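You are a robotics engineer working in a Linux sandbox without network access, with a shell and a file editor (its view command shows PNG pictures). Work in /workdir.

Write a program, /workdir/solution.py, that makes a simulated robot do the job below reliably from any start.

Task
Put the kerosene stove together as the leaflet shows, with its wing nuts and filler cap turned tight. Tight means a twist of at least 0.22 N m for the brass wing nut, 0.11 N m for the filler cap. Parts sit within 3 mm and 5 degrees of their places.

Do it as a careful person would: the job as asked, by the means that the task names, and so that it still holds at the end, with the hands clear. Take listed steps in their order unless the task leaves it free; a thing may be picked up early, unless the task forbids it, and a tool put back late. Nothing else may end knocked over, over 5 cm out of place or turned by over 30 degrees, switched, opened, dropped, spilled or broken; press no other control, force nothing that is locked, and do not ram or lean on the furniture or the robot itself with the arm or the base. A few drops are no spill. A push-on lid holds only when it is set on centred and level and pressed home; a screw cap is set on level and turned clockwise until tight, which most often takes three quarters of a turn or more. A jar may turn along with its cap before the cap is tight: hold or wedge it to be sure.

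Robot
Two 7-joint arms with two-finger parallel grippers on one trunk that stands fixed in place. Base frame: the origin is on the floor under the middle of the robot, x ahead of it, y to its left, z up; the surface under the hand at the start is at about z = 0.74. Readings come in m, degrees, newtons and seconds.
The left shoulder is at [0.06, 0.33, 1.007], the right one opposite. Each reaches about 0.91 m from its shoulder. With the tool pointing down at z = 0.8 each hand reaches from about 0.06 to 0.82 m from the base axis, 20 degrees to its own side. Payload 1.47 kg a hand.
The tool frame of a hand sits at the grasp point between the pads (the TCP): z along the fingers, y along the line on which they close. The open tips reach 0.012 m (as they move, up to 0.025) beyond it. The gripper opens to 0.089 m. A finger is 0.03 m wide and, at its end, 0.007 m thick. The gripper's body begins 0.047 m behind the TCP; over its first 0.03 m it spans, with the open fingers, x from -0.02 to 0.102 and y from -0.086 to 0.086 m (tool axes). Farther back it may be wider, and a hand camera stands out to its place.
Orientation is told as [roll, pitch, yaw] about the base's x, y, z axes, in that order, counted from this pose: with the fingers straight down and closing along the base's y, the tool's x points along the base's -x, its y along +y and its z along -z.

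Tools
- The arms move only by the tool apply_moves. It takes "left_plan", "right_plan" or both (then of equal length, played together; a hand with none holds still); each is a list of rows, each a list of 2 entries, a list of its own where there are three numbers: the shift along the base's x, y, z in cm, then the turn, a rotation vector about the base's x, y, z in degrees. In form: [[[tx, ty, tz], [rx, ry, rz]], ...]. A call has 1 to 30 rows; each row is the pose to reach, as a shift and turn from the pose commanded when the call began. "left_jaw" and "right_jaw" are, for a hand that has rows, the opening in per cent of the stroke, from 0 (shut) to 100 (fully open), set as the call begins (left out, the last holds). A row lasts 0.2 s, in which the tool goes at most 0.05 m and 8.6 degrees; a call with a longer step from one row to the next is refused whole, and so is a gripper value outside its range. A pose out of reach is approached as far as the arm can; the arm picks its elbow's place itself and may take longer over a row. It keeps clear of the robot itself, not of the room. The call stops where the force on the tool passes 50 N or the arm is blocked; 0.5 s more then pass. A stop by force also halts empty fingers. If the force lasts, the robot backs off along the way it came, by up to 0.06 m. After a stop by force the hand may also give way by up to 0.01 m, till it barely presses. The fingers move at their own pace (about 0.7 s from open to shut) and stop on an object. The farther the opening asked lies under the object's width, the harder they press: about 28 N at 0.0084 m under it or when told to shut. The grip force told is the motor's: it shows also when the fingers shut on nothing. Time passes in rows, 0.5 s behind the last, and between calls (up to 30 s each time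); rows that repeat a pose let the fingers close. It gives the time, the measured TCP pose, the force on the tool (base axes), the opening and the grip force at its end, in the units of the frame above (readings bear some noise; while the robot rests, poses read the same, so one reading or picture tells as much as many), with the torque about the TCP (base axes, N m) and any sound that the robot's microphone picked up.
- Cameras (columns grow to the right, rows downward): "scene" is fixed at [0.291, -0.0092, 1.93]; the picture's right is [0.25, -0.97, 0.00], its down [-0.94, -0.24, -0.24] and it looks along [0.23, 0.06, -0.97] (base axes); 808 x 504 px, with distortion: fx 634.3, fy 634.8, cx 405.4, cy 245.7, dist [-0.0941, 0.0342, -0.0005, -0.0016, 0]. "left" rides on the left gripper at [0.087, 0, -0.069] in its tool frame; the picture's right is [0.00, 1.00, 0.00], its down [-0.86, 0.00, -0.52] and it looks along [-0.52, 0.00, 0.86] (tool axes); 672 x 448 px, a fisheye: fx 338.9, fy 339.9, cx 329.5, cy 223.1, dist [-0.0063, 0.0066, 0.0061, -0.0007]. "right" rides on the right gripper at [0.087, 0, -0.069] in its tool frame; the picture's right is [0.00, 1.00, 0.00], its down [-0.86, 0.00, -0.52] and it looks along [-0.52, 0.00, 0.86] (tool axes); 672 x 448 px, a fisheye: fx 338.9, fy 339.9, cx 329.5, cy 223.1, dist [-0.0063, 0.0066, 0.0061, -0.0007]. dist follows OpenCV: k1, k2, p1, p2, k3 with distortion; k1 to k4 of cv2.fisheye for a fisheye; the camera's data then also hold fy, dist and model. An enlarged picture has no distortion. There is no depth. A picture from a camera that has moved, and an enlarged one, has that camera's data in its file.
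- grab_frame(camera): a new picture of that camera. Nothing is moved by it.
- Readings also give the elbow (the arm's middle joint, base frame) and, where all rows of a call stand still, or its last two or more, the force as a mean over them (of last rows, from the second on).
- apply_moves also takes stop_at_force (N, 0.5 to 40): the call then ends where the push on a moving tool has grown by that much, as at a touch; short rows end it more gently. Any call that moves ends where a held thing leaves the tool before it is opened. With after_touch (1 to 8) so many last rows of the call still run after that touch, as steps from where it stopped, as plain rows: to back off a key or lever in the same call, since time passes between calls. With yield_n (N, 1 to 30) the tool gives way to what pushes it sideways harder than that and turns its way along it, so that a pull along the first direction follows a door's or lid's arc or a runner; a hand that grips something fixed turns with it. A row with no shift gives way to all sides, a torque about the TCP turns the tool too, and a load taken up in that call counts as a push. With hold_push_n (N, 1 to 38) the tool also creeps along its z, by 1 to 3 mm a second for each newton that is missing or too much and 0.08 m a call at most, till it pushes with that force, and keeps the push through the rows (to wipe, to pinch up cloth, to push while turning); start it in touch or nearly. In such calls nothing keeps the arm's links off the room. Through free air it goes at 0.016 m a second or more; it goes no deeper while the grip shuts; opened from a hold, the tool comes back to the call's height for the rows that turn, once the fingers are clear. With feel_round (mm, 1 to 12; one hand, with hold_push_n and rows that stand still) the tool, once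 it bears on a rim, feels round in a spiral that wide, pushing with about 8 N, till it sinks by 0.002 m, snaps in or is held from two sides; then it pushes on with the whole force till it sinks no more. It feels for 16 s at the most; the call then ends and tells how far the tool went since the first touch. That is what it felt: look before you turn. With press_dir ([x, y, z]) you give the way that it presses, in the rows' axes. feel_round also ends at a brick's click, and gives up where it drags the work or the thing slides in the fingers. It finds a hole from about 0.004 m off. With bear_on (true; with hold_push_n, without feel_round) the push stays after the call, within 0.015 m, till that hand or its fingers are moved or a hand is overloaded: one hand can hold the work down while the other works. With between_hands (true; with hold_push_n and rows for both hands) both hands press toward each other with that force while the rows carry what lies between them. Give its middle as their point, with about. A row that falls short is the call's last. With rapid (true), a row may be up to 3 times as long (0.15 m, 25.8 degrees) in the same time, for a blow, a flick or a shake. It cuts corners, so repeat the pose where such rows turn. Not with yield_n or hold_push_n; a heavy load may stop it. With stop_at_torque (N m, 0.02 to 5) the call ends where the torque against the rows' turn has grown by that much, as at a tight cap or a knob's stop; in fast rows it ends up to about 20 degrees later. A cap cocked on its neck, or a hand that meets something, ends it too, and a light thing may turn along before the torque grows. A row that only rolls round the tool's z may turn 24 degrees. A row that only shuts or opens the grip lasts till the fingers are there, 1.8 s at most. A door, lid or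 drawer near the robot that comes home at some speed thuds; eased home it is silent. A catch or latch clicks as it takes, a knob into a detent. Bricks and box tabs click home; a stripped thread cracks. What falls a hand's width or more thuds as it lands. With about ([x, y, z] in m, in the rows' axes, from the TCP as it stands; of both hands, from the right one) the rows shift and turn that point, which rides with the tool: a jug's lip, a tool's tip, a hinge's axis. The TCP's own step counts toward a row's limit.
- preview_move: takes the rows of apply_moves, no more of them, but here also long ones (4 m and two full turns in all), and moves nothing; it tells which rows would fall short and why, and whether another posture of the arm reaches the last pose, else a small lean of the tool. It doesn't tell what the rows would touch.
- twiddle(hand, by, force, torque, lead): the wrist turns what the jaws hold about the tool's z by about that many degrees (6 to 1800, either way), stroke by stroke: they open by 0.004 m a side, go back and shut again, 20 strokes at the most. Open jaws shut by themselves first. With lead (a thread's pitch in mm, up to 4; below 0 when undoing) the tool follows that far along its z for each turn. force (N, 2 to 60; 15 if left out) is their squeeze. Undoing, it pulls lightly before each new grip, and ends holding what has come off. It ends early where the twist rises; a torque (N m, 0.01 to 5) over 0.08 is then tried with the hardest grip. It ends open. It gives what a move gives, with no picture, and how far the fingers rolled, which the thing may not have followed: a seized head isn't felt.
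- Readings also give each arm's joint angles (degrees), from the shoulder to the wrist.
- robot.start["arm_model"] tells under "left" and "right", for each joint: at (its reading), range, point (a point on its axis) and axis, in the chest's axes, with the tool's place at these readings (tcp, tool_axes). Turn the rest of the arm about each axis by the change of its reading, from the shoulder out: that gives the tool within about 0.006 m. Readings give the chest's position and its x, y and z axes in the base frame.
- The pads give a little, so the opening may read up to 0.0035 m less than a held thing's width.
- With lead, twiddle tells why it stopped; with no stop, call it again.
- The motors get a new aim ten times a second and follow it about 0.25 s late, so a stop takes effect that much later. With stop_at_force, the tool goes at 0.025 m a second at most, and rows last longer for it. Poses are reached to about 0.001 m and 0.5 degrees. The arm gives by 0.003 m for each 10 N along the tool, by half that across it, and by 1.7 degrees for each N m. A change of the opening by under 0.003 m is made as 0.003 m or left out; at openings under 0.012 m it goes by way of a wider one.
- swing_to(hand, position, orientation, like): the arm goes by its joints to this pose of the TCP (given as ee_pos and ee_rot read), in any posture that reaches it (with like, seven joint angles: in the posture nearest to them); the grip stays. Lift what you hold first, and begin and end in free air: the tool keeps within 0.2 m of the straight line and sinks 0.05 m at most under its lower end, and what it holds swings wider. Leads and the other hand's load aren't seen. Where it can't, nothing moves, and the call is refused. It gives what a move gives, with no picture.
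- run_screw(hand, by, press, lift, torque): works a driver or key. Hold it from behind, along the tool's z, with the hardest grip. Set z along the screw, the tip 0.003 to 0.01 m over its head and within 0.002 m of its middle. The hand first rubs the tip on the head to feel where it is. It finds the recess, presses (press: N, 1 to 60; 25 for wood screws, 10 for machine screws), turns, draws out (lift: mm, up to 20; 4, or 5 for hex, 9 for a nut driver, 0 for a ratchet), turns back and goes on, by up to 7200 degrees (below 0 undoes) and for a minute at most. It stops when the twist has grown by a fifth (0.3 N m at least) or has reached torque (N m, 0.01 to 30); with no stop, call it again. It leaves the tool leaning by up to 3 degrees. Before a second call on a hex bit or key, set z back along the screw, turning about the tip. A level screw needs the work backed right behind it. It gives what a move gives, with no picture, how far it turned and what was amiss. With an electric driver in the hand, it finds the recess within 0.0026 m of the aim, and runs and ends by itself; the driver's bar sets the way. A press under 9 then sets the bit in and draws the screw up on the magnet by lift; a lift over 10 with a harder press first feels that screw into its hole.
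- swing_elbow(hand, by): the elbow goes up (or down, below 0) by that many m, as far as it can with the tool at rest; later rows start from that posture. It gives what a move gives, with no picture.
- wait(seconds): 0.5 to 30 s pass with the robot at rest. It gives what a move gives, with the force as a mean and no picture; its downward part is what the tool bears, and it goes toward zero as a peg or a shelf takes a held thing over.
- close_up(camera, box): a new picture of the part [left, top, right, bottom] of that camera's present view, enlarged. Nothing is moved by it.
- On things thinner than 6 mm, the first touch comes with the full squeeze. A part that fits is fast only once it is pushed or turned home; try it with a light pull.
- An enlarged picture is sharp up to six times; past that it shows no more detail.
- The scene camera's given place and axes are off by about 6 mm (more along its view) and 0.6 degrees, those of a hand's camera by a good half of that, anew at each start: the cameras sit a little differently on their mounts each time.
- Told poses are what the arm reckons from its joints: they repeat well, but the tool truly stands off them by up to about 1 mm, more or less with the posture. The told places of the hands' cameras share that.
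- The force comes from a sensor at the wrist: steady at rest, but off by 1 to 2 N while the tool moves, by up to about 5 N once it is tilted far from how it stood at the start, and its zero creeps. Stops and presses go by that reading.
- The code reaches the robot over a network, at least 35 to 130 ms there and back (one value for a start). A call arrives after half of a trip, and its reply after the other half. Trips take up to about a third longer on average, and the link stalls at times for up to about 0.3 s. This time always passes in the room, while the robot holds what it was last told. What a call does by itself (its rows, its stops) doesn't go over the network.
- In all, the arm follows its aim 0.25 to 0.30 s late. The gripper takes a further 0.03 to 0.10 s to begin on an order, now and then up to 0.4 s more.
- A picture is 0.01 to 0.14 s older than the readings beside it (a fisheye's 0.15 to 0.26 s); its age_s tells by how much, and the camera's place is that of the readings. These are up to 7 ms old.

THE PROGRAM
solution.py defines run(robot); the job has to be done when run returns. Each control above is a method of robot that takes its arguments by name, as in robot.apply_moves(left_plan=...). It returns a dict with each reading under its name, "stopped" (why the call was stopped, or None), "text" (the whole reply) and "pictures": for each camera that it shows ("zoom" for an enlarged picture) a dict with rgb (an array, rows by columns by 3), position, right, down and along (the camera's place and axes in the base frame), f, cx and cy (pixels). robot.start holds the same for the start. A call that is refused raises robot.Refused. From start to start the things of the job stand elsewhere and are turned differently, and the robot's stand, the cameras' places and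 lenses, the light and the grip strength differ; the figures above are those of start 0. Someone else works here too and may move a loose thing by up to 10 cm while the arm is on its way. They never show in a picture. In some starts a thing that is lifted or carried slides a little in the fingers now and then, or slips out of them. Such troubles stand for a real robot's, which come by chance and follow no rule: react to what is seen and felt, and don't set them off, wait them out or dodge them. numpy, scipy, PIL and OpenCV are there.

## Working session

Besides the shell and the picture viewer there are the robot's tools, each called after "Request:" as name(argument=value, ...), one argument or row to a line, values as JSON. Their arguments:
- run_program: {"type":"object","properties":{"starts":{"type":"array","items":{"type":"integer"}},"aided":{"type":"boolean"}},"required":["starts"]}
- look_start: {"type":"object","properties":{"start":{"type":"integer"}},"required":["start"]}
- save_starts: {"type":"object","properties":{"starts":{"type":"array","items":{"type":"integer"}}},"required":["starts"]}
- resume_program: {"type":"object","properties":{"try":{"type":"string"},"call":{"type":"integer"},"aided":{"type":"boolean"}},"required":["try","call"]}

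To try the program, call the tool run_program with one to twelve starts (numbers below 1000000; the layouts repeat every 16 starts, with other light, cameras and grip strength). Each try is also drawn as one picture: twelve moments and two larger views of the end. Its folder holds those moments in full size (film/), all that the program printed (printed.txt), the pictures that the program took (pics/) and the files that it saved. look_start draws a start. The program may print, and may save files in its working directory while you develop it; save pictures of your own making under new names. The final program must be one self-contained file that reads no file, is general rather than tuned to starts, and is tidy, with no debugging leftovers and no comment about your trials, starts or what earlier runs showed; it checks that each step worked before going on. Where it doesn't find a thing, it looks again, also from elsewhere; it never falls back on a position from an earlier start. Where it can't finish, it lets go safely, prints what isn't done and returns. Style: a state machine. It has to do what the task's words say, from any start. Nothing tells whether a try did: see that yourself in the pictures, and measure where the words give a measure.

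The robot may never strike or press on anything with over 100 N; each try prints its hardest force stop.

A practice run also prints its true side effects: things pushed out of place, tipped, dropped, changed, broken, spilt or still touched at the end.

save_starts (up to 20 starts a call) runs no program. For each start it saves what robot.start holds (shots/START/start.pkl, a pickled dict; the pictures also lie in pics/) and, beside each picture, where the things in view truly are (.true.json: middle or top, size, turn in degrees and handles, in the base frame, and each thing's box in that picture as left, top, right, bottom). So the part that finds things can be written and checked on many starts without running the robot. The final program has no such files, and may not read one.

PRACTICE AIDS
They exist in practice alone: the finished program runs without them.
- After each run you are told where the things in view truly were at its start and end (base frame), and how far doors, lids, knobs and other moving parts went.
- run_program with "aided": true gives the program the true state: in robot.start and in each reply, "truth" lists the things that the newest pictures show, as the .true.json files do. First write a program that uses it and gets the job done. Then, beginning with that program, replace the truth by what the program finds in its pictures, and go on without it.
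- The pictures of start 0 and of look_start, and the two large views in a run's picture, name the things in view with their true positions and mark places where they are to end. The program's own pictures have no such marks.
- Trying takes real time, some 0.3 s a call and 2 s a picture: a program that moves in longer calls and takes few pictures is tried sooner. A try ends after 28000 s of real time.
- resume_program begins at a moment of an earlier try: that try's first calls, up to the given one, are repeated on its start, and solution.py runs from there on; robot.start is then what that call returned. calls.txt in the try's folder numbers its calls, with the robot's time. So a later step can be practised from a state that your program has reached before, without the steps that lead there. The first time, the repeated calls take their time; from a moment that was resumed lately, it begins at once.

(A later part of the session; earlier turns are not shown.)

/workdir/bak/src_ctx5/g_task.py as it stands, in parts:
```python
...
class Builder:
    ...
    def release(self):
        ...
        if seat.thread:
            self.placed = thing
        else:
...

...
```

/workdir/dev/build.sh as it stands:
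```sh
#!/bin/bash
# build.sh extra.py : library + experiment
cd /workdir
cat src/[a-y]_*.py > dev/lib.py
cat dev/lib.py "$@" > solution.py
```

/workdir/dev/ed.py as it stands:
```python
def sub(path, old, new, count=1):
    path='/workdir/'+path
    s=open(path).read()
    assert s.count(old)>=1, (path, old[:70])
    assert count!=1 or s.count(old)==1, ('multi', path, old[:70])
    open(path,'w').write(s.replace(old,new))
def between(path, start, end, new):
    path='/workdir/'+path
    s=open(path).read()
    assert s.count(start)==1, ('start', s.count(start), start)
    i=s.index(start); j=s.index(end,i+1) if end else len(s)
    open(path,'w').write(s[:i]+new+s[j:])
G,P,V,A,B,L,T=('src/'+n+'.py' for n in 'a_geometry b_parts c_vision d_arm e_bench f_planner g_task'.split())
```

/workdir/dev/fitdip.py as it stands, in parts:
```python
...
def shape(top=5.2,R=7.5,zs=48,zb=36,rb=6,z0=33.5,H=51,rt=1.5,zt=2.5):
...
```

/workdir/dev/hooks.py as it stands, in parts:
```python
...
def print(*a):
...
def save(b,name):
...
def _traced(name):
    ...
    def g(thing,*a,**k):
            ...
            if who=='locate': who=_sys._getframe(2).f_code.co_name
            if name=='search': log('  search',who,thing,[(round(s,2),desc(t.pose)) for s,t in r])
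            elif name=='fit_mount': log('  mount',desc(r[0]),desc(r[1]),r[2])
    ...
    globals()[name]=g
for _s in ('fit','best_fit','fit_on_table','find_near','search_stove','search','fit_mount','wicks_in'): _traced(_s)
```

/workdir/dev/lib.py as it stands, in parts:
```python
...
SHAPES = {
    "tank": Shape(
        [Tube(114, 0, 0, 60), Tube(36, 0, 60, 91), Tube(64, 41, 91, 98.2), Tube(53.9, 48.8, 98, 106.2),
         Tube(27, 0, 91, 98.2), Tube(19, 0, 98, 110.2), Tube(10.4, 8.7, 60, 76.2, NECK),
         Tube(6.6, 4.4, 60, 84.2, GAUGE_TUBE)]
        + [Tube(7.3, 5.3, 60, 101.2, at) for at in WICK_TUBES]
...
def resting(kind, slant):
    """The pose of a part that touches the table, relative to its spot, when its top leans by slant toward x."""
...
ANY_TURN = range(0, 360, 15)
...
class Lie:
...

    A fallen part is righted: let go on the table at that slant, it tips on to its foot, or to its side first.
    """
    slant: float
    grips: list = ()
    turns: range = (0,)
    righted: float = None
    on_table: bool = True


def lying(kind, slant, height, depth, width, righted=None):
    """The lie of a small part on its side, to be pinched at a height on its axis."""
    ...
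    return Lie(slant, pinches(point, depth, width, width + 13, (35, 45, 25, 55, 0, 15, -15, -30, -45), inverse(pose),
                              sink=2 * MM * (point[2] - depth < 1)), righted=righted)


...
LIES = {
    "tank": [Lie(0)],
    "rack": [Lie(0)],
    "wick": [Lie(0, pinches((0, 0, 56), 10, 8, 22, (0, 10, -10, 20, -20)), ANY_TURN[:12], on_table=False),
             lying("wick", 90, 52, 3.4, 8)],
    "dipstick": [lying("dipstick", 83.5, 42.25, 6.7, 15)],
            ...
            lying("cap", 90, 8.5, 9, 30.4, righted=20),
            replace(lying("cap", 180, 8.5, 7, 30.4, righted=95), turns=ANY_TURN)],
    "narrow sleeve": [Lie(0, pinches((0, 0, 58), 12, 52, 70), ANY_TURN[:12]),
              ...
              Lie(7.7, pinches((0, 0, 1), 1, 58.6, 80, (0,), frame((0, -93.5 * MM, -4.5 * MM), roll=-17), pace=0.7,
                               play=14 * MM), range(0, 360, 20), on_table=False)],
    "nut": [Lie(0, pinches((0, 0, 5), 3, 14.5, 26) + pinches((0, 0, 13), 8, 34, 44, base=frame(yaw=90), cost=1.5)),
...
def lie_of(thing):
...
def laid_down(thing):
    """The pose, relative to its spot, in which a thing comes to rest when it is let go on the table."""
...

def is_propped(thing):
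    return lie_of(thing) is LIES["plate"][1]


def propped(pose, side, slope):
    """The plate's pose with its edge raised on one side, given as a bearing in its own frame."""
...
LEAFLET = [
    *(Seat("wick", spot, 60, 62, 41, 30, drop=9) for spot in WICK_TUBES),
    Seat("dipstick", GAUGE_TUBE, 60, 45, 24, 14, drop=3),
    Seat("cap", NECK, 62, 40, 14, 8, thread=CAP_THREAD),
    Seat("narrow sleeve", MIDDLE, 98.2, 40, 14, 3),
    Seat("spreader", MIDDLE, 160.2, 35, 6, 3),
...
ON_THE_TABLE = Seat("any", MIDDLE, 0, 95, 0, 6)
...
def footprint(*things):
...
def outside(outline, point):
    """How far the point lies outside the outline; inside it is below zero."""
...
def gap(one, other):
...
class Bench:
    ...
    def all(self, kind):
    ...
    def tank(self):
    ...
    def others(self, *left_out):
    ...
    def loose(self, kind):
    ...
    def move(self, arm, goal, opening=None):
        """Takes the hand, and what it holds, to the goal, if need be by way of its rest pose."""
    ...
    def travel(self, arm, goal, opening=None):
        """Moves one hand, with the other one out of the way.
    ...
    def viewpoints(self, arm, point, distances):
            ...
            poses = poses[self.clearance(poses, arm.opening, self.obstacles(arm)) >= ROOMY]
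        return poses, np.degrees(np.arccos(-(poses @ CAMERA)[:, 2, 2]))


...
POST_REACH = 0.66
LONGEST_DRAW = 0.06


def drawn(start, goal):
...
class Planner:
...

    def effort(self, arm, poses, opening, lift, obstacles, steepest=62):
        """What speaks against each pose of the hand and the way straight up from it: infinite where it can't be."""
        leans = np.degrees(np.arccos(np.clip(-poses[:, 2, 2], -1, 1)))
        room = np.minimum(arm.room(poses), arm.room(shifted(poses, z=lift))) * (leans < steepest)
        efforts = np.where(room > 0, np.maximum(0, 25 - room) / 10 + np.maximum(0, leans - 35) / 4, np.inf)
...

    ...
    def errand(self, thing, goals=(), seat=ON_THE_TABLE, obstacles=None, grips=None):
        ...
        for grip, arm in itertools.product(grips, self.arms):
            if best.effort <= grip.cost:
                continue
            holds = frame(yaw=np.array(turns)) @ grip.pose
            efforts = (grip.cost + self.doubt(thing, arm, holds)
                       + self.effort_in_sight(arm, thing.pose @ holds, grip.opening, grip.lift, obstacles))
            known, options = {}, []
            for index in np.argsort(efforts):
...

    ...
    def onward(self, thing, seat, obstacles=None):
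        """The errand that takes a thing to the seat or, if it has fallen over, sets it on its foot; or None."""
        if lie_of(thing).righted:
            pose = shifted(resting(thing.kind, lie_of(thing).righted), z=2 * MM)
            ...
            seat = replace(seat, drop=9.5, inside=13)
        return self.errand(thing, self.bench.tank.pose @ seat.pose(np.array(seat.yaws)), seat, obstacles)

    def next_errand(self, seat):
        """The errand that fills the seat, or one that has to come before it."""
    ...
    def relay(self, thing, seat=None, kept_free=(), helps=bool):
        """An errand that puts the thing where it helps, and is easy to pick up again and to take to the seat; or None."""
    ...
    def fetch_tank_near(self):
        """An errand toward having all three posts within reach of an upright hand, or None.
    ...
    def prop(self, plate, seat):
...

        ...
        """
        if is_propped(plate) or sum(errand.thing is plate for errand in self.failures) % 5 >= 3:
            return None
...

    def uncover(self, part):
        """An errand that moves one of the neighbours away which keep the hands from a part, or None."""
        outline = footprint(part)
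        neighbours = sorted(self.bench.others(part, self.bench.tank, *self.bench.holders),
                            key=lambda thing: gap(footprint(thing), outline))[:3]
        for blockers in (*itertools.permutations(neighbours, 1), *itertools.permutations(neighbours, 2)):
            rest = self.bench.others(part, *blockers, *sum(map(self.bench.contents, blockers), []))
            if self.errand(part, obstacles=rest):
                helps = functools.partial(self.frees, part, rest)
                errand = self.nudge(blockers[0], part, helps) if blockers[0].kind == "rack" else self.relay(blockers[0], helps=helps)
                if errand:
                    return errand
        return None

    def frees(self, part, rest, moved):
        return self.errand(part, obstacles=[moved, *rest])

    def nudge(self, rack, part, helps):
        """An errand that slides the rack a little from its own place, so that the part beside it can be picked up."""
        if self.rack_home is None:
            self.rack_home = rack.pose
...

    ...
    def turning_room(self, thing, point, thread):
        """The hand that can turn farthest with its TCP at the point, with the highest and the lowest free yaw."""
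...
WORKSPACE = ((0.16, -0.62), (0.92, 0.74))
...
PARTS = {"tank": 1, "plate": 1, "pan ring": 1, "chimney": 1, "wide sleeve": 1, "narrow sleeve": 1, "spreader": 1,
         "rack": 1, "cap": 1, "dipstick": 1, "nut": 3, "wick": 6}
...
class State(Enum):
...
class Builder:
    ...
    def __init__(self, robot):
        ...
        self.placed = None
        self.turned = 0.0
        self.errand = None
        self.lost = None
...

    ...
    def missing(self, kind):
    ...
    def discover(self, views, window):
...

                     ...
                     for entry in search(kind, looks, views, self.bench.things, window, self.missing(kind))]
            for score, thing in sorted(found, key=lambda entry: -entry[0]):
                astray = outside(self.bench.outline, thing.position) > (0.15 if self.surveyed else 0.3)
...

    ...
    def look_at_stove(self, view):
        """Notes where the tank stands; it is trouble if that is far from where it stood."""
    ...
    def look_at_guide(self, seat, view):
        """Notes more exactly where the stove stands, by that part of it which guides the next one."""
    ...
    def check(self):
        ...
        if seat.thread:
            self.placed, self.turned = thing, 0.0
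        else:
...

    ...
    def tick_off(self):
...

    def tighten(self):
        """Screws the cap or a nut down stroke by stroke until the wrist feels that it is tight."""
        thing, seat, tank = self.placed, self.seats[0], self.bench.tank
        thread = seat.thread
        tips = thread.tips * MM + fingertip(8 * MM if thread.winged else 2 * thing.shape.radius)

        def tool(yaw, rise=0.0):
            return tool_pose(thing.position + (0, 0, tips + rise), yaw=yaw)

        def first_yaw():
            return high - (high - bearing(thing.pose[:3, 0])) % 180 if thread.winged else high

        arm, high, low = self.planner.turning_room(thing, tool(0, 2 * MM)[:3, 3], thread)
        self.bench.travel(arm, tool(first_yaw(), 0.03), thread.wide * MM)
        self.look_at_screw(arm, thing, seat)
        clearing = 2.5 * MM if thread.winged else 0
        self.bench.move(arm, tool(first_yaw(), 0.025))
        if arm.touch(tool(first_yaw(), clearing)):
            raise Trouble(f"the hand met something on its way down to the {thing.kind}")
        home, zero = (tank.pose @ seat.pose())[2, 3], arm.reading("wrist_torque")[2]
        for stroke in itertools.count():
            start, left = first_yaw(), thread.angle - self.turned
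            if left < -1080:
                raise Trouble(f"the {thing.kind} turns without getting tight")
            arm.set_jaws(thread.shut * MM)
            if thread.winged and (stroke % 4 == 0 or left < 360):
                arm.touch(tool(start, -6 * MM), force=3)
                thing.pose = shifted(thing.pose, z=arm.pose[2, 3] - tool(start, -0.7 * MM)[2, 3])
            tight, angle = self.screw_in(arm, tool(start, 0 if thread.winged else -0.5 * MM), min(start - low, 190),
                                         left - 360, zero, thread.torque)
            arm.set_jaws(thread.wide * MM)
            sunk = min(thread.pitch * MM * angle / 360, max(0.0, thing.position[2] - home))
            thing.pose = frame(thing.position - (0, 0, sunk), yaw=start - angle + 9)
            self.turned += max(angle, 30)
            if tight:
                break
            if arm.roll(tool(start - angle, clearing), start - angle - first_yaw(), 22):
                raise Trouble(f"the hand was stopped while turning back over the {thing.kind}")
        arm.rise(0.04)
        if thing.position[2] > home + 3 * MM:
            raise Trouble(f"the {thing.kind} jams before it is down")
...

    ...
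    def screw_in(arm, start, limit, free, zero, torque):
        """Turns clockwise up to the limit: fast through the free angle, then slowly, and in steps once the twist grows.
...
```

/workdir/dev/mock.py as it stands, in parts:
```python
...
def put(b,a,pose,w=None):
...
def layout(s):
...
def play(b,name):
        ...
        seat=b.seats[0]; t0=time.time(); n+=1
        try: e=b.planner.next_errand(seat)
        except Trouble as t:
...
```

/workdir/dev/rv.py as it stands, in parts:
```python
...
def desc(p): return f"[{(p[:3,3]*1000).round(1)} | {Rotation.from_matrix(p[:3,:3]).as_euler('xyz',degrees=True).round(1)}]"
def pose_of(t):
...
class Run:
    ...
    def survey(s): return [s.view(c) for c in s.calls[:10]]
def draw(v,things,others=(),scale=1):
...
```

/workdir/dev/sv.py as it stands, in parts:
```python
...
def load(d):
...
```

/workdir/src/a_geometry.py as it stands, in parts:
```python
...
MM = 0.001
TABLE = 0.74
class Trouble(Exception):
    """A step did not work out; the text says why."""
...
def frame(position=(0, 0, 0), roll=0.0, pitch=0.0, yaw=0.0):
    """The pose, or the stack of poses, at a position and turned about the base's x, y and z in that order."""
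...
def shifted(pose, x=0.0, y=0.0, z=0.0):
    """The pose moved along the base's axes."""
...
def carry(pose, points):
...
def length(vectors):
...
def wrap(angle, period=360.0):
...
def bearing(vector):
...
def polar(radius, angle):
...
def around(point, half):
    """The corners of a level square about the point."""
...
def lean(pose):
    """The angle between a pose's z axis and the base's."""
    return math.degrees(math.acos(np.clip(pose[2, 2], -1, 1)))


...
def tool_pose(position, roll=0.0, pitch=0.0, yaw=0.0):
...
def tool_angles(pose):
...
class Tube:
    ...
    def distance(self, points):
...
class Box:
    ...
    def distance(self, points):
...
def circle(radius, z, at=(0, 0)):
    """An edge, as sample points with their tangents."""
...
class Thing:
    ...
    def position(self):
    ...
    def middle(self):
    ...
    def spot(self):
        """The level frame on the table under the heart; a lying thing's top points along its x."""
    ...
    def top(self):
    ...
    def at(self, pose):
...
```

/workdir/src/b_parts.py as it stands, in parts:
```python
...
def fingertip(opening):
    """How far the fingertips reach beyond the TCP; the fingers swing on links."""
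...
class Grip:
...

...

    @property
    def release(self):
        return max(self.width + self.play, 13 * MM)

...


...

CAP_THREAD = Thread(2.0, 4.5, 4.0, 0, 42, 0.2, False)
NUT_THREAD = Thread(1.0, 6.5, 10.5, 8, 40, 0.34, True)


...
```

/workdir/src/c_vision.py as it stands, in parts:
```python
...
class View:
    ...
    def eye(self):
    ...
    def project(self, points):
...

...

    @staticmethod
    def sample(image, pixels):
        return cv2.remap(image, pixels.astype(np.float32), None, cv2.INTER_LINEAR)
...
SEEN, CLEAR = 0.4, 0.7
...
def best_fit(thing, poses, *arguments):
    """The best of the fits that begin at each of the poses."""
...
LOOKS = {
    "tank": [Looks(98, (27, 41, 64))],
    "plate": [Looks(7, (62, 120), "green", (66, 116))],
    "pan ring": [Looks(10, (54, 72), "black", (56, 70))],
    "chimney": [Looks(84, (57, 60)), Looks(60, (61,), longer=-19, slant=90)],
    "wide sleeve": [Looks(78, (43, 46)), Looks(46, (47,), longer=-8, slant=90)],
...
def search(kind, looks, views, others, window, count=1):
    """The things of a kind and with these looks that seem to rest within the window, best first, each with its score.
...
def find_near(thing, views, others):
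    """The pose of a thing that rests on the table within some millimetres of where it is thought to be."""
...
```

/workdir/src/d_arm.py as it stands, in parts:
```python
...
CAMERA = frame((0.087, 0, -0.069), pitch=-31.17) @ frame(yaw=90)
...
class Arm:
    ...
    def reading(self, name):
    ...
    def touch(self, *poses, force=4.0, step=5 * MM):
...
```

```bash
cd /workdir && PYTHONPATH=dev python - <<'EOF'
from ed import *
between(T,'    def tighten(self):','    @staticmethod\n    def screw_in','''    def tighten(self):
        """Screws the cap or a nut down stroke by stroke until the wrist feels that it is tight."""
        thing, seat = self.placed, self.seats[0]
        thread, home = seat.thread, TABLE + seat.level * MM
        tips = thread.tips * MM + fingertip(8 * MM if thread.winged else 2 * thing.shape.radius)

        def tool(yaw, rise=0.0):
            return tool_pose(thing.position + (0, 0, tips + rise), yaw=yaw)

        def first_yaw():
            return high - (high - bearing(thing.pose[:3, 0])) % 180 if thread.winged else high

        arm, high, low = self.planner.turning_room(thing, tool(0, 2 * MM)[:3, 3], thread)
        sightings = []
        for yaw in (max(low, high - 180), high):
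            self.bench.travel(arm, tool(yaw, 0.025), thread.wide * MM)
            sightings.append(self.look_at_screw(arm, thing, seat))
        thing.pose = frame((*np.mean(sightings, 0)[:2, 3], thing.position[2]), yaw=bearing(sightings[-1][:3, 0]))
        clearing = 2.5 * MM if thread.winged else 0
        self.bench.move(arm, tool(first_yaw(), 0.025))
        if arm.touch(tool(first_yaw(), clearing)):
            raise Trouble(f"the hand met something on its way down to the {thing.kind}")
        left, highest = 360 * (thing.position[2] - home) / (thread.pitch * MM), home + (thread.slack + 2) * MM
        zero = arm.reading("wrist_torque")[2]
        for stroke in itertools.count():
            start = first_yaw()
            arm.set_jaws(thread.shut * MM)
            if thread.winged and (stroke % 4 == 0 or left < 360):
                arm.touch(tool(start, -6 * MM))
                highest = min(highest, arm.pose[2, 3] - tips + 0.7 * MM)
                thing.pose = shifted(thing.pose, z=highest - thing.position[2])
            tight, angle = self.screw_in(arm, tool(start, 0 if thread.winged else -0.5 * MM), min(start - low, 190),
                                         left - 360, zero, thread.torque)
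            arm.set_jaws(thread.wide * MM)
            sunk = min(thread.pitch * MM * angle / 360, max(0.0, thing.position[2] - home))
            thing.pose = frame(thing.position - (0, 0, sunk), yaw=start - angle + 9)
            left -= max(angle, 30)
            if tight or left < -1080:
                break
            if arm.roll(tool(start - angle, clearing), start - angle - first_yaw(), 22):
                raise Trouble(f"the hand was stopped while turning back over the {thing.kind}")
        arm.rise(0.04)
        if not tight:
            raise Trouble(f"the {thing.kind} turns without getting tight")
        if thing.position[2] > home + 3 * MM:
            raise Trouble(f"the {thing.kind} jams before it is down")
        self.tick_off()
        return State.PLAN

    def look_at_screw(self, arm, thing, seat):
        """Where one view shows the cap or nut; the camera's errors cancel in two views from opposite sides."""
        if self.setbacks:
            self.look_at_stove(arm.look())
        view = arm.look(thing.skin, 0.02)
        self.look_at_guide(seat, view)
        poses = thing.pose @ frame(yaw=np.arange(0, thing.shape.period or 1, 15))
        spread = (1.5 * MM, 1.5 * MM, (0.5 + 2 * bool(self.setbacks)) * MM, 0.5, 0.5, 10)
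        pose, match = best_fit(thing, poses, [view], self.bench.others(thing), spread)
        return pose if match.share >= SEEN else thing.pose

''')
sub(T,'''        self.turned = 0.0
''','')
sub(T,'self.placed, self.turned = thing, 0.0','self.placed = thing')
between(P,'''
    @property
    def angle(self):''','''

CAP_THREAD''','')
EOF
sed -n '/^class Thread/,/^NUT_THREAD/p' src/b_parts.py
sed -i "/a.strength=/d" dev/mock.py
sed -i "s/try: e=b.planner.next_errand(seat)/try: e=b.planner.fetch_tank_near() or b.planner.next_errand(seat)/" dev/mock.py
sed -i "s/for _s in ('fit','best_fit','fit_on_table','find_near',/for _s in ('fit','best_fit','fit_on_table','find_near','find_lie',/; s/log('  search',who,thing,/log('  search',who,thing,a[0].slant,/" dev/hooks.py
dev/build.sh dev/hooks.py; time python dev/mock.py 0 2 | fold -w 200
```

```text
class Thread:
    """How a part is screwed down, with lengths in mm.

    When set on, it stands slack above its home. The fingertips work at tips above its foot, and the jaws change
    between shut and wide. A winged part is driven by its wings, which lie loosely between the jaws.
    """
    pitch: float
    slack: float
    tips: float
    shut: float
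    wide: float
    torque: float
    winged: bool


CAP_THREAD = Thread(2.0, 4.5, 4.0, 0, 42, 0.2, False)
NUT_THREAD = Thread(1.0, 6.5, 10.5, 8, 40, 0.34, True)
0 wick:l1.0 wick:l1.3 wick:l1.5/10° wick:l1.7 wick:l1.9 wick:l1.7/10° dips:l10.1/30°>54° cap:r0.8(r75) narr:l0.2 spre:r3.2/20° wide:r4.8/10° chim:l1.5 [nut:r2.3 by 231] [plat:l2.4>8° by 66] plat:l0.9/
23°>17° nut:l1.7(l220) nut:l1.7/10°(l220) nut:l1.9(l220) pan :l0.0
2 [tank:l0.6 by 54] wick:l1.0 wick:l1.0 wick:l1.0 wick:l0.9 wick:l0.9 wick:l0.9 dips:l9.8/30°>53° cap:l5.9/20°(l70) narr:r2.9/20° spre:r3.3/20° wide:r4.8/10° chim:l1.5 [nut:r0.7 by 144] [plat:l1.5>8° 
by 147] plat:l0.9/24°>17° nut:l1.8(l220) nut:l3.0/20°(l220) nut:l1.9(l220) pan :r5.4/10°
real	0m52.564s
user	0m51.947s
sys	0m0.215s
```

```bash
cd /workdir && PYTHONPATH=dev python - <<'EOF'
from ed import *
sub(T,'highest = min(highest, arm.pose[2, 3] - tips + 0.7 * MM)','highest = np.clip(arm.pose[2, 3] - tips + 0.7 * MM, home - MM, highest)')
EOF
dev/build.sh dev/hooks.py
ls -d runs/04*/kept runs/03*/kept | tr '\n' ' '; grep -m 16 "search\|mount" runs/042_start64/log.txt | cut -c1-220
cat > dev/reg.py <<'EOF'
# survey regression against the logs of old runs
from rv import *
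import time
for name in sys.argv[1:]:
    R=Run(name); views=R.survey(); t0=time.time(); old={}
    for l in R.log:
        m=re.match(r'\s*search \S+ ([a-z ]+?)(?: [\d.]+)? \[(.*)\]',l)
        if m and m[1] not in old: old[m[1]]=[(float(s),pose_of(p)) for s,p in re.findall(r"\(([\d.]+), '\[(.*?)\]'\)",m[2])]
    raw=R.survey()
    for v in raw: v.pose=v.told
    s,t=search('tank',LOOKS['tank'][0],raw,[],WORKSPACE)[0]
    out=[f'tank {s:.2f} d{length(t.position-R.tank[:3,3])*1000:.0f} r{wrap(bearing(t.pose[:3,0])-bearing(R.tank[:3,0])):.0f}']
    things=[t.at(R.tank)]
    for kind in list(PARTS)[1:-1]:
        f=search(kind,LOOKS[kind][0],views,things,WORKSPACE,PARTS[kind]); o=kind[:5]
        for s,t in f[:PARTS[kind]]:
            so,p=min(old.get(kind) or [(0,np.eye(4))],key=lambda e:length(e[1][:3,3]-t.position))
            ax=2 if kind=='dipstick' else 0
            r=wrap(bearing(t.pose[:3,ax])-bearing(p[:3,ax]),t.shape.period or 360) if t.shape.period or ax else 0
            d=length(t.position-p[:3,3])*1000
            o+=f' {s:.2f}'+(f'/{so:.2f}' if abs(s-so)>0.04 else '')+(f' D{d:.0f}' if d>1.5 else '')+(f' R{r:.0f}' if abs(r)>4 else ''); things.append(t)
        if len(f)>PARTS[kind]: o+=f' ({f[PARTS[kind]][0]:.2f})'
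        out.append(o)
    print(name,f'{time.time()-t0:.0f}s',' | '.join(out),flush=True)
    pickle.dump([(t.kind,t.pose) for t in things],open(f'/workdir/dev/layout{name.split("start")[1]}.pk','wb'))
EOF
cd dev; (python reg.py 042_start6{4,5,6,7,8,9} > m1.txt 2>&1 &) ; python reg.py 042_start7{0,1,2,3,4,5} > m2.txt 2>&1; sleep 5; cat m1.txt m2.txt
```

```text
runs/030_start5/kept runs/031_start33/kept runs/031_start34/kept runs/031_start35/kept runs/031_start36/kept runs/031_start38/kept runs/031_start39/kept runs/031_start40/kept runs/031_start43/kept runs/031_start44/kept runs/031_start45/kept runs/031_start46/kept runs/031_start47/kept runs/032_start33/kept runs/032_start35/kept runs/036_start49/kept runs/036_start50/kept runs/036_start51/kept runs/036_start52/kept runs/036_start54/kept runs/036_start55/kept runs/036_start59/kept runs/036_start60/kept runs/036_start61/kept runs/036_start62/kept runs/037_start49/kept runs/037_start50/kept runs/038_start50/kept runs/038_start52/kept runs/039_start49/kept runs/039_start50/kept runs/039_start52/kept runs/039_start59/kept runs/042_start64/kept runs/042_start65/kept runs/042_start66/kept runs/042_start67/kept runs/042_start68/kept runs/042_start69/kept runs/042_start70/kept runs/042_start71/kept runs/042_start72/kept runs/042_start73/kept runs/042_start74/kept runs/042_start75/kept   search survey tank [(0.44, '[567.3,176.4,739.9 | 0.0,0.0,-74.3]')]
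  mount [564.0,180.8,739.6 | -0.0,-0.0,-74.2] [0.8,3.1,-1.3 | -0.4,-0.0,-0.0] M(0.72,5201)
  mount [564.3,180.5,739.5 | -0.0,0.0,-74.1] [-2.6,2.3,-1.0 | -0.2,-0.3,-0.1] M(0.75,6340)
  search discover plate [(0.7, '[566.1,493.1,739.9 | 0.0,0.0,-18.4]')]
  search discover pan ring [(0.66, '[604.6,-89.4,740.0 | -0.0,0.0,-11.8]')]
  search discover chimney [(0.67, '[384.4,-45.5,740.0 | 0.0,0.0,0.0]')]
  search discover wide sleeve [(0.54, '[506.0,-379.4,740.0 | 0.0,-0.0,0.0]')]
  search discover narrow sleeve [(0.59, '[434.4,-195.6,740.0 | 0.0,0.0,-0.0]')]
  search discover spreader [(0.87, '[531.3,-254.6,740.0 | 0.0,0.0,-0.0]')]
  search discover rack [(0.76, '[370.6,411.2,740.0 | 0.0,0.0,87.2]')]
  search discover cap [(0.78, '[345.9,192.5,740.0 | 0.0,0.0,-0.0]')]
  search discover dipstick [(0.57, '[310.0,571.5,743.3 | -0.1,83.8,57.0]')]
  search discover nut [(0.35, '[367.9,90.5,740.0 | -0.0,-0.0,38.3]'), (0.31, '[392.2,218.9,740.0 | -0.0,0.0,-73.8]'), (0.28, '[319.8,119.9,740.0 | -0.0,-0.0,-74.7]'), (0.15, '[549.7,-414.9,740.0 | 0.0,-0.0,39.4]')]
  search review dipstick []
  search review dipstick [(0.87, '[367.3,582.5,743.8 | 1.1,84.6,144.0]')]
  search review rack [(0.65, '[369.8,391.4,740.0 | -0.0,-0.0,87.0]')]
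042_start64 36s tank 0.44 d5 r-0 | plate 0.70 | pan r 0.65 | chimn 0.66 | wide  0.53 | narro 0.62 | sprea 0.86 | rack 0.80/0.76 | cap 0.77 | dipst 0.77/0.57 D59 R83 | nut 0.35 0.31 D4 0.29 (0.20)
042_start65 36s tank 0.58 d4 r-0 | plate 0.70 | pan r 0.63 | chimn 0.67 | wide  0.70 | narro 0.71 | sprea 0.82 | rack 0.63/0.42 D3 | cap 0.74 | dipst 0.71 | nut 0.40 0.34 0.33
042_start66 37s tank 0.45 d5 r-0 | plate 0.70 | pan r 0.63 | chimn 0.61 | wide  0.59 | narro 0.64 | sprea 0.89 | rack 0.75 | cap 0.87 | dipst 0.76 | nut 0.41/0.36 0.40 0.31 (0.18)
042_start67 34s tank 0.49 d5 r1 | plate 0.72 | pan r 0.55 | chimn 0.61 | wide  0.54 | narro 0.61 | sprea 0.80 | rack 0.87/0.81 | cap 0.73 | dipst 0.86 | nut 0.52 R5 0.51 0.42 R6
042_start68 34s tank 0.57 d1 r0 | plate 0.73 | pan r 0.67 | chimn 0.66 | wide  0.67 | narro 0.63 | sprea 0.91 | rack 0.70/0.65 | cap 0.86 | dipst 0.75 | nut 0.53 0.51 0.47
042_start69 37s tank 0.53 d1 r-0 | plate 0.72 | pan r 0.67 | chimn 0.66 | wide  0.66 | narro 0.72 | sprea 0.91 | rack 0.74 | cap 0.77 | dipst 0.67 D3 | nut 0.35 D4 R-4 0.23 D4 R11 0.21 (0.16)
042_start70 36s tank 0.49 d2 r-1 | plate 0.73 | pan r 0.64 | chimn 0.62 | wide  0.69 | narro 0.67/0.72 | sprea 0.89 | rack 0.81/0.77 | cap 0.83 | dipst | nut 0.50 0.45/0.40 D2 0.39
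042_start71 36s tank 0.57 d3 r0 | plate 0.69 | pan r 0.66 | chimn 0.65 | wide  0.71 | narro 0.68 | sprea 0.89 | rack 0.80/0.75 | cap 0.82 | dipst 0.91 | nut 0.48 0.45 0.44
042_start72 40s tank 0.53 d3 r-0 | plate 0.72 | pan r 0.60 | chimn 0.67 | wide  0.65 | narro 0.68 | sprea 0.86 | rack 0.67 | cap 0.64 | dipst 0.73 | nut 0.25 0.19 R-4 0.18 D4 R12 (0.16)
042_start73 39s tank 0.44 d2 r-0 | plate 0.70 | pan r 0.65 | chimn 0.71 | wide  0.64 | narro 0.57 | sprea 0.84 | rack 0.84 | cap 0.80 | dipst 0.77 D2 | nut 0.54 0.34 0.19 D4 R16 (0.14)
042_start74 33s tank 0.44 d4 r-0 | plate 0.72 | pan r 0.63 | chimn 0.67 | wide  0.63 | narro 0.58 | sprea 0.87 | rack 0.79/0.74 | cap 0.77 | dipst 0.79/0.62 D20 R-27 | nut 0.46 D4 0.46/0.41 D4 R-4 0.45 R-8
042_start75 34s tank 0.61 d2 r0 | plate 0.68 | pan r 0.54 | chimn 0.57 | wide  0.52 | narro 0.53 | sprea 0.81 | rack 0.77/0.73 | cap 0.71 | dipst 0.79 D2 | nut 0.57 0.54 0.45 D4 R11
```

```bash
cd /workdir && grep -n "search" runs/042_start70/log.txt | cut -c1-200 | sed -n '10,20p'; cat > dev/t.py <<'EOF'
from rv import *
import time
ims=[]
for name,calls,kind,place,gone in (('042_start70',(374,376,378),'nut',(0.388,-0.124),('cap','dipstick','narrow sleeve','wide sleeve','chimney','spreader','plate','nut')),('042_start74',(274,276,278),'narrow sleeve',(0.52,-0.273),('cap','dipstick','narrow sleeve'))):
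    R=Run(name); views=[R.view(c) for c in calls]
    things=[Thing(k,SHAPES[k],p) for k,p in pickle.load(open(f'/workdir/dev/layout{name[-2:]}.pk','rb')) if k not in gone]
    for looks in LOOKS[kind]:
        t0=time.time(); f=search(kind,looks,views,things,around(np.array(place),0.2))
        print(kind,looks.slant,f'{time.time()-t0:.1f}s',[(round(s,2),desc(t.pose)) for s,t in f])
        for s,t in f[:3]:
            if length(t.middle[:2]-place)>0.06: continue
            vs=[R.view(410)] if kind=='nut' else views
            for lie in LIES[kind]:
                t0=time.time(); p,m=find_near(t.at(t.spot@resting(kind,lie.slant)),vs,things); print('   ',lie.slant,desc(p),m,f'{time.time()-t0:.1f}s')
                im=draw(vs[0],[t.at(p)],things,2); c=(vs[0].project(t.middle)*2).astype(int); h=330 if kind=='nut' else 150
                ims.append(cv2.resize(im[max(0,c[1]-h):c[1]+h,max(0,c[0]-h):c[0]+h],(300,300)))
while len(ims)%4: ims.append(ims[0]*0)
Image.fromarray(np.vstack([np.hstack(ims[i:i+4]) for i in range(0,len(ims),4)])).save('/workdir/dev/o.png')
EOF
cd dev && python t.py
```

```text
37:  search discover dipstick [(0.6, '[499.5,451.7,743.3 | -6.4,83.8,171.0]')]
38:  search discover nut [(0.49, '[422.3,74.6,740.0 | -0.0,0.0,87.3]'), (0.4, '[410.7,197.9,740.0 | 0.0,-0.0,-48.7]'), (0.37, '[389.8,123.2,740.0 | -0.0,0.0,39.1]')]
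53:  search review dipstick [(0.6, '[496.5,438.3,743.1 | 12.2,83.4,176.7]')]
62:  search review dipstick [(0.58, '[496.0,438.3,743.0 | 6.7,83.5,171.0]')]
93:  search review dipstick [(0.9, '[447.6,410.4,743.0 | 0.1,83.5,75.0]')]
463:  search discover wide sleeve [(0.59, '[432.0,-214.8,740.0 | -0.0,-0.0,0.0]')]
569:  search discover nut [(0.51, '[391.1,-121.7,740.0 | -0.0,-0.0,-55.3]')]
633:  search discover nut [(0.49, '[388.2,-118.6,740.0 | 0.0,-0.0,-38.3]')]
651:  search discover nut [(0.47, '[389.6,-120.9,740.0 | -0.0,-0.0,-9.7]')]
659:  search review nut [(0.53, '[392.1,-119.8,740.0 | 0.0,-0.0,-58.1]')]
670:  search discover nut [(0.47, '[388.3,-119.9,740.0 | -0.0,0.0,0.1]')]
nut 0 1.6s [(0.51, '[[396.5 -30.5 740. ] | [ -0.    0.  -30.9]]'), (0.47, '[[ 391.5 -118.3  740. ] | [ -0.    0.  -39.6]]')]
    0 [[ 388.3 -119.   740. ] | [ -0.   -0.  -32.5]] Match(share=0.2967741935483871, count=46, shown=155) 0.3s
    94 [[ 390.3 -118.3  747.7] | [ 95.3   3.7 -32.7]] Match(share=0.5487804878048781, count=90, shown=164) 0.5s
    120 [[ 391.9 -117.8  750.4] | [119.3   2.2 -44.2]] Match(share=0.7295081967213115, count=89, shown=122) 0.5s
narrow sleeve 0 0.5s [(0.21, '[[ 615.  -151.2  740. ] | [-0.  0.  0.]]'), (0.16, '[[ 550.7 -118.3  740. ] | [ 0. -0. -0.]]'), (0.16, '[[610.2 -95.9 740. ] | [ 0. -0. -0.]]'), (0.15, '[[673.3 -97.7 740. ] | [ 0.  0. -0.]]'), (0.14, '[[ 644.2 -188.7  740. ] | [ 0. -0. -0.]]'), (0.1, '[[ 324.1 -156.5  740. ] | [-0. -0.  0.]]')]
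narrow sleeve 90 4.3s [(0.26, '[[ 516.4 -263.1  766.4] | [-179.3   88.9  163.3]]'), (0.22, '[[ 349.9 -203.6  766. ] | [-178.1   90.   -88.4]]'), (0.16, '[[542.4 -57.  765.9] | [   1.3   89.9 -143.3]]'), (0.16, '[[ 503.2 -221.3  766.2] | [ 178.1   89.7 -140.9]]'), (0.16, '[[ 547.7 -246.4  765.4] | [-0.6 88.9 71.1]]')]
    0 [[ 548.3 -274.6  740. ] | [ -0.    0.  -17.5]] Match(share=0.4109311740890688, count=203, shown=494) 0.2s
    90 [[ 516.4 -263.   766.4] | [-180.    88.9  162.5]] Match(share=0.7047872340425532, count=265, shown=376) 1.0s
```

View /workdir/dev/o.png

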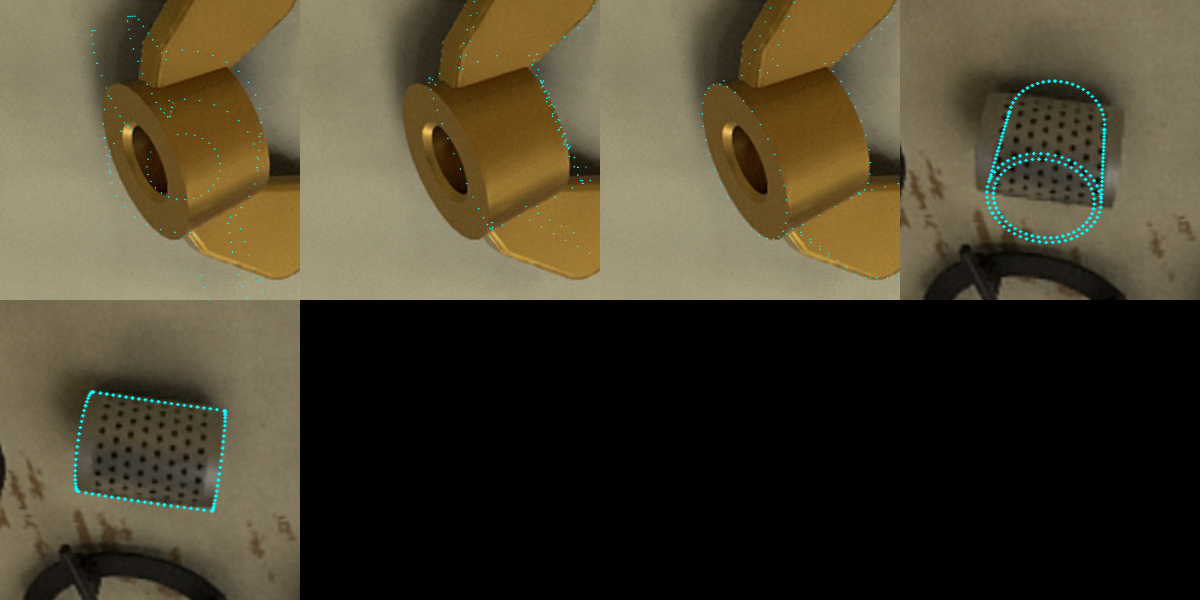

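```bash
cd /workdir && PYTHONPATH=dev python - <<'EOF'
from ed import *
sub(T,'for score, thing in sorted(found, key=lambda entry: -entry[0]):','for score, thing in sorted(found, key=lambda entry: -entry[0])[:self.missing(kind) + 3]:')
EOF
dev/build.sh dev/hooks.py
cat > dev/mockf.py <<'EOF'
# planner on fallen parts
from mock import *
def fall(b,th,rng,lie):
    B=b.bench
    for _ in range(200):
        yaw=rng.uniform(0,360); d=rng.uniform(0,0.05)+th.shape.reach*0.8
        p=frame((*(th.position[:2]+polar(d,yaw)),TABLE),yaw=yaw+rng.uniform(-30,30))@resting(th.kind,lie.slant)
        if all(o.distance(th.at(p).skin).min()>0.001 for o in B.others(th)) and outside(B.outline,th.at(p).middle)<0.03: th.pose=p; B.holders.pop(th,None); return True
for s in map(int,sys.argv[1:]):
    b=layout(s); B=b.bench; rng=np.random.default_rng(s+int(os.environ.get('SEED',0))); out=[]; done=set()
    kinds=os.environ.get('K','wick,cap,narrow sleeve,spreader,wide sleeve,chimney,nut').split(',')
    while (e:=b.planner.fetch_tank_near()): B.put(e.thing,e.goal)
    while b.seats:
        seat=b.seats.pop(0); th=B.loose(seat.kind)[0]
        if seat.kind in kinds and (seat.kind not in done or seat.kind=='nut') and fall(b,th,rng,LIES[seat.kind][rng.integers(1,len(LIES[seat.kind]))]):
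            done.add(seat.kind); o=f'{th.kind[:4]}{lean(th.pose):.0f}:'; t0=time.time()
            hid=[x for x in B.loose(seat.kind) if x is not th]; loose=B.loose; B.loose=lambda k:[x for x in loose(k) if x not in hid]
            for n in range(6):
                try: e=b.planner.next_errand(seat)
                except Trouble as t: o+=' FAIL'; break
                o+=f" {'' if e.thing is th else e.thing.kind[:4]+':'}{e.arm.side[0]}{e.effort:.0f}/{180-lean(e.thing.pose@e.grip.pose):.0f}>{180-lean(e.goal@e.grip.pose):.0f}={lean(e.goal):.0f}"
                if e.seat is not ON_THE_TABLE: break
                B.put(e.thing,e.goal)
                if abs(lean(e.goal)-lie_of(e.thing).slant)>3: e.thing.pose=e.thing.spot@laid_down(e.thing)
            B.loose=loose; out.append(o+f' ({time.time()-t0:.0f}s)')
        th.pose=B.tank.pose@seat.pose(); B.holders[th]=B.tank
    print(s,' |'.join(out),flush=True)
EOF
cd dev; (timeout 550 python mockf.py 64 65 66 > m1.txt 2>&1 &) ; timeout 550 python mockf.py 67 68 69 > m2.txt 2>&1; sleep 5; cat m1.txt m2.txt
```

```text
64 wick90: FAIL (2s) |cap180: r3/0>0=180 r14/55>30=95 l8/25>25=90 r6/35>35=20 r1/0>0=0 (90s) |narr90: r1/0>0=90 r12/40>40=10 l1/10>10=0 (8s) |spre137: wide:r0/0>0=0 r2/0>0=137 l17/55>32=50 l1/0>0=0 (35s) |wide90: r10/40>40=10 r5/10>10=0 (3s) |chim90: r9/50>30=10 l1/0>0=0 (2s) |nut94: r16/45>45=94 r11/15>59=20 l1/0>0=0 (18s) |nut120: r1/0>0=120 r15/55>32=33 l2/10>10=0 (23s) |nut120: r2/0>0=120 r15/55>32=33 l1/10>10=0 (23s)
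65 wick90: FAIL (2s) |cap180: l2/0>0=180 r13/55>30=95 r5/0>0=90 r6/30>40=20 l0/0>0=0 (92s) |narr90: r6/15>15=90 l13/40>40=10 l1/0>0=0 (18s) |spre137: r15/55>32=50 l2/0>0=0 (2s) |wide90: r4/0>0=90 r10/40>40=10 r1/0>0=0 (8s) |chim90: r3/0>0=90 r10/50>30=10 r2/0>0=0 (14s) |nut94: FAIL (3s) |nut120: pan :r1/0>0=0 pan :r2/0>0=0 pan :r2/0>0=0 pan :r2/0>0=0 pan :r2/0>0=0 pan :r2/0>0=0 (110s) |nut94: rack:l5/0>0=0 r12/45>29=20 l3/0>0=0 (4s)
```

```bash
cd /workdir && cat > dev/t.py <<'EOF'
from mock import *
b=layout(64); B=b.bench; P=b.planner
B.things=[B.tank]; B.holders={}
for kind in ('wick','nut','cap','spreader'):
  for lie in LIES[kind][1:]:
    print(kind,lie.slant)
    for g in lie.grips:
        poses=frame((0.45,-0.2,TABLE),yaw=np.arange(0,360,30))@resting(kind,lie.slant)@g.pose
        e=P.effort(b.arms[1],poses,g.opening,g.lift,[])
        if lie.righted: goal=frame((0.45,-0.2,TABLE+0.002),yaw=np.arange(0,360,30))@resting(kind,lie.righted)@g.pose; e2=P.effort(b.arms[1],goal,g.release,g.lift,[])
        else: goal=shifted(B.tank.pose@LEAFLET[0].pose(np.arange(0,360,30))@g.pose,z=0.009); e2=P.effort(b.arms[0],goal,g.release,0.05,[B.tank])
        if np.isfinite(e).any() and 180-lean(goal[0])<66: print(f'  pitch {tool_angles(poses[0])[1]:.0f}>{tool_angles(goal[0])[1]:.0f}',np.isfinite(e).sum(),e.min().round(1),np.isfinite(e2).sum(),e2.min().round(1))
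EOF
cd dev; python t.py
```

```text
wick 90
  pitch 35>-55 6 1.1 0 inf
  pitch 45>-45 4 4.7 0 inf
  pitch 25>-65 6 0.2 0 inf
  pitch -30>60 10 0.0 0 inf
nut 94
  pitch 35>-39 6 1.0 0 inf
  pitch 45>-29 4 4.6 10 0.0
  pitch 25>-49 6 0.1 0 inf
  pitch 15>-59 7 0.1 0 inf
  pitch -15>59 10 0.0 0 inf
  pitch -30>44 10 0.0 0 inf
nut 120
  pitch 35>-52 6 1.0 0 inf
  pitch 45>-42 4 4.6 0 inf
  pitch 25>-62 6 0.1 0 inf
  pitch -30>57 10 0.0 0 inf
cap 90
  pitch 35>-35 6 0.8 10 0.7
  pitch 45>-25 6 4.5 10 0.0
  pitch 25>-45 6 0.1 0 inf
  pitch 15>-55 7 0.0 0 inf
  pitch -15>55 10 0.0 0 inf
  pitch -30>40 10 0.0 6 3.0
cap 180
  pitch 35>-50 6 0.9 0 inf
  pitch 45>-40 6 4.6 0 inf
  pitch 25>-60 6 0.1 0 inf
  pitch -30>55 10 0.0 0 inf
spreader 137
  pitch 35>-52 6 0.9 0 inf
  pitch 45>-42 6 4.5 0 inf
  pitch 25>-62 6 0.1 0 inf
  pitch -30>57 10 0.0 0 inf
```

```bash
cd /workdir && PYTHONPATH=dev python - <<'EOF'
from ed import *
sub(P,'''    A fallen part is righted: let go on the table at that slant, it tips on to its foot, or to its side first.
    """''','''    A fallen part is righted: let go on the table at that slant, it tips on to its foot, or to its side first.
    Where the fingers reach under the part, they have to let go at drop (in mm) over its seat.
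    """''')
sub(P,'''    righted: float = None
    on_table''','''    righted: float = None
    drop: float = None
    on_table''')
sub(P,'def lying(kind, slant, height, depth, width, righted=None):','def lying(kind, slant, height, depth, width, **manner):')
sub(P,'sink=2 * MM * (point[2] - depth < 1)), righted=righted)','sink=2 * MM * (point[2] - depth < 1)), **manner)')
sub(P,'lying("wick", 90, 52, 3.4, 8)','lying("wick", 90, 52, 3.4, 8, drop=26)')
sub(P,'replace(lying("cap", 180, 8.5, 7, 30.4, righted=95), turns=ANY_TURN)','lying("cap", 180, 8.5, 7, 30.4, righted=100, turns=ANY_TURN)')
sub(P,'range(0, 360, 20), on_table=False)],','range(0, 360, 20), drop=9.5, on_table=False)],')
sub(P,'''def is_propped(thing):
    return lie_of(thing) is LIES["plate"][1]


''','')
sub(L,'if is_propped(plate) or','if not lie_of(plate).on_table or')
between(L,'''        if lie_of(thing).righted:''','''        return self.errand(thing, self.bench.tank.pose @''','''        lie = lie_of(thing)
        obstacles = self.bench.others(thing) if obstacles is None else obstacles
        if lie.righted:
            goals = thing.spot @ frame((0, 0, 2 * MM), yaw=np.arange(0, 360, 30)) @ resting(thing.kind, lie.righted)
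            roomy = all(other.distance(carry(goals[::3], thing.shape.skin)).min() > 4 * MM for other in obstacles)
            return self.errand(thing, goals, obstacles=obstacles) if roomy else None
        if lie.drop:
            seat = replace(seat, drop=lie.drop, inside=lie.drop + 3.5)
''')
sub(L,'''            if best.effort <= grip.cost:
                continue
            holds = frame(yaw=np.array(turns)) @ grip.pose
''','''            holds = frame(yaw=np.array(turns)) @ grip.pose
            if best.effort <= grip.cost or (len(goals) and tilt(goals[0] @ holds).min() > STEEPEST):
                continue
''')
sub(L,'''steepest=62):''','''steepest=STEEPEST):''')
sub(L,'''        leans = np.degrees(np.arccos(np.clip(-poses[:, 2, 2], -1, 1)))
''','''        leans = tilt(poses)
''')
sub(L,'''LONGEST_DRAW = 0.06
''','''LONGEST_DRAW = 0.06
STEEPEST = 62
''')
sub(G,'''    return math.degrees(math.acos(np.clip(pose[2, 2], -1, 1)))
''','''    return np.degrees(np.arccos(np.clip(pose[..., 2, 2], -1, 1)))


def tilt(pose):
    """The angle between a tool's fingers and straight down."""
    return 180 - lean(pose)
''')
sub(B,'np.degrees(np.arccos(-(poses @ CAMERA)[:, 2, 2]))','tilt(poses @ CAMERA)')
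between(L,'    def uncover(self','    def nudge(self','''    def uncover(self, part):
        """An errand that moves one of the neighbours away which keep the hands from a part, or None."""
        outline, now = footprint(part), self.errand(part)
        neighbours = sorted(self.bench.others(part, self.bench.tank, *self.bench.holders),
                            key=lambda thing: gap(footprint(thing), outline))[:3]

        def easier(*obstacles):
            then = self.errand(part, obstacles=list(obstacles))
            return then and (not now or then.effort < now.effort - 1)

        for blockers in (*itertools.permutations(neighbours, 1), *itertools.permutations(neighbours, 2)):
            rest = self.bench.others(part, *blockers, *sum(map(self.bench.contents, blockers), []))
            if easier(*rest):
                first, helps = blockers[0], functools.partial(easier, *rest)
                errand = self.nudge(first, part, helps) if first.kind == "rack" else self.relay(first, helps=helps)
                if errand:
                    return errand
        return None

''')
EOF
dev/build.sh dev/hooks.py
cd dev; (timeout 400 python mockf.py 64 65 66 70 > m1.txt 2>&1 &) ; timeout 400 python mockf.py 67 68 69 71 > m2.txt 2>&1; sleep 5; cat m1.txt m2.txt
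```

```text
64 wick90: FAIL (2s) |cap180: r2/0>0=180 r11/30>50=100 l7/30>30=90 l7/35>35=20 r1/0>0=0 (23s) |narr90: r1/0>0=90 r12/40>40=10 l0/0>0=0 (3s) |spre137: wide:r0/0>0=0 r2/0>0=137 l17/55>32=50 r3/20>20=0 (12s) |wide90: r10/40>40=10 l5/10>10=0 (2s) |chim90: r9/50>30=10 l1/0>0=0 (2s) |nut94: r16/45>45=94 r11/45>29=20 l2/0>0=0 (7s) |nut120: r1/0>0=120 r15/55>32=33 l1/0>0=0 (8s) |nut120: r2/0>0=120 r15/55>32=33 r1/10>10=0 (7s)
65 wick90: FAIL (2s) |cap180: l1/0>0=180 l9/30>50=100 r6/35>35=20 l0/0>0=0 (38s) |narr90: r6/15>15=90 l13/40>40=10 l1/0>0=0 (10s) |spre137: r14/30>57=50 r1/0>0=0 (1s) |wide90: r4/0>0=90 r10/40>40=10 r1/0>0=0 (6s) |chim90: r3/0>0=90 r10/50>30=10 r3/0>0=0 (7s) |nut94: FAIL (3s) |nut120: pan :r1/0>0=0 FAIL (37s) |nut94: rack:l5/0>0=0 l6/15>15=94 l10/45>29=20 r3/10>10=0 (12s)
66 wick90: l1/0>0=90 l11/35>55=0 (8s) |cap180: r9/30>50=100 r7/35>35=20 l0/0>0=0 (4s) |narr90: r0/0>0=90 r10/40>40=10 l0/0>0=0 (5s) |spre137: r11/30>57=50 r4/20>20=0 (1s) |wide90: r10/40>40=10 r5/20>20=0 (1s) |chim90: l10/40>40=10 l1/0>0=0 (1s) |nut120: r16/55>32=33 l2/0>0=0 (1s) |nut120: l1/0>0=120 r15/55>32=33 l3/20>20=0 (5s) |nut120: l15/55>32=33 l1/0>0=0 (0s)
Traceback (most recent call last):
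  File "/workdir/dev/mockf.py", line 14, in <module>
    seat=b.seats.pop(0); th=B.loose(seat.kind)[0]
                            ~~~~~~~~~~~~~~~~~~^^^
IndexError: list index out of range
67 wick90: l7/15>15=90 r14/30>60=0 (4s) |cap180: chim:r0/0>0=0 chim:r0/0>0=0 chim:r0/0>0=0 chim:r0/0>0=0 chim:r0/0>0=0 chim:r0/0>0=0 (338s) |narr90: r1/0>0=90 r11/50>30=10 r7/30>30=0 (3s) |spre137: r6/25>25=137 r11/30>57=50 r0/0>0=0 l3/10>10=0 (8s) |wide90: r0/0>0=90 r10/40>40=10 r0/0>0=0 l8/30>30=0 (7s) |chim90: FAIL (2s) |nut94: FAIL (1s) |nut94: rack:l0/0>0=0 l1/0>0=94 r9/15>59=20 l1/10>10=0 (7s) |nut120: FAIL (1s)
```

```bash
cd /workdir && PYTHONPATH=dev python - <<'EOF'
from ed import *
sub(L,'''            if easier(*rest):
                first, helps = blockers[0], functools.partial(easier, *rest)
''','''            first, helps = blockers[0], functools.partial(easier, *rest)
            if helps() and not helps(first):
''')
EOF
dev/build.sh dev/hooks.py
cd dev; python - <<'EOF'
s=open('mockf.py').read()
s=s.replace("except Trouble as t: o+=' FAIL'; break","except Trouble as t: o+=' FAIL'; top(B,th,f'/tmp/f{s}_{len(out)}.png'); pickle.dump(([(x.kind,x.pose,x in B.holders and B.holders[x].kind) for x in B.things],B.things.index(th)),open(f'/tmp/f{s}_{len(out)}.pk','wb')); break")
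s=s.replace("for s in map(int","""def top(B,th,f):
    im=np.full((400,640,3),255,np.uint8); px=lambda p:np.int32(np.c_[(0.7-p[:,1])*500,(0.9-p[:,0])*500])
    cv2.polylines(im,[px(B.outline)],True,(200,200,200))
    for x in B.things: cv2.polylines(im,[px(footprint(x))],True,(0,0,255) if x is th else (0,0,0))
    for a in B.arms: cv2.circle(im,tuple(px(a.shoulder[None])[0].tolist()),5,(255,0,0))
    cv2.imwrite(f,im)
for s in map(int""")
open('mockf.py','w').write(s)
EOF
rm -f /tmp/f*.png; (timeout 400 python mockf.py 64 65 > m1.txt 2>&1 &) ; timeout 400 python mockf.py 67 > m2.txt 2>&1; sleep 25; cat m2.txt; ls /tmp/f*.png; python mont.py o.png 3 500 /tmp/f*.png
```

```text
67 wick90: l7/15>15=90 r14/30>60=0 (4s) |cap180: FAIL (60s) |narr90: r1/0>0=90 r11/50>30=10 r7/30>30=0 (3s) |spre137: r6/25>25=137 r11/30>57=50 r0/0>0=0 l3/10>10=0 (12s) |wide90: r0/0>0=90 r10/40>40=10 l8/30>30=0 (6s) |chim90: r1/0>0=90 r9/50>30=10 l8/30>30=0 (6s) |nut94: FAIL (1s) |nut94: rack:l0/0>0=0 l1/0>0=94 r9/15>59=20 l1/10>10=0 (9s) |nut120: FAIL (1s)
/tmp/f64_0.png
/tmp/f65_0.png
/tmp/f65_6.png
/tmp/f67_1.png
/tmp/f67_6.png
/tmp/f67_8.png
```

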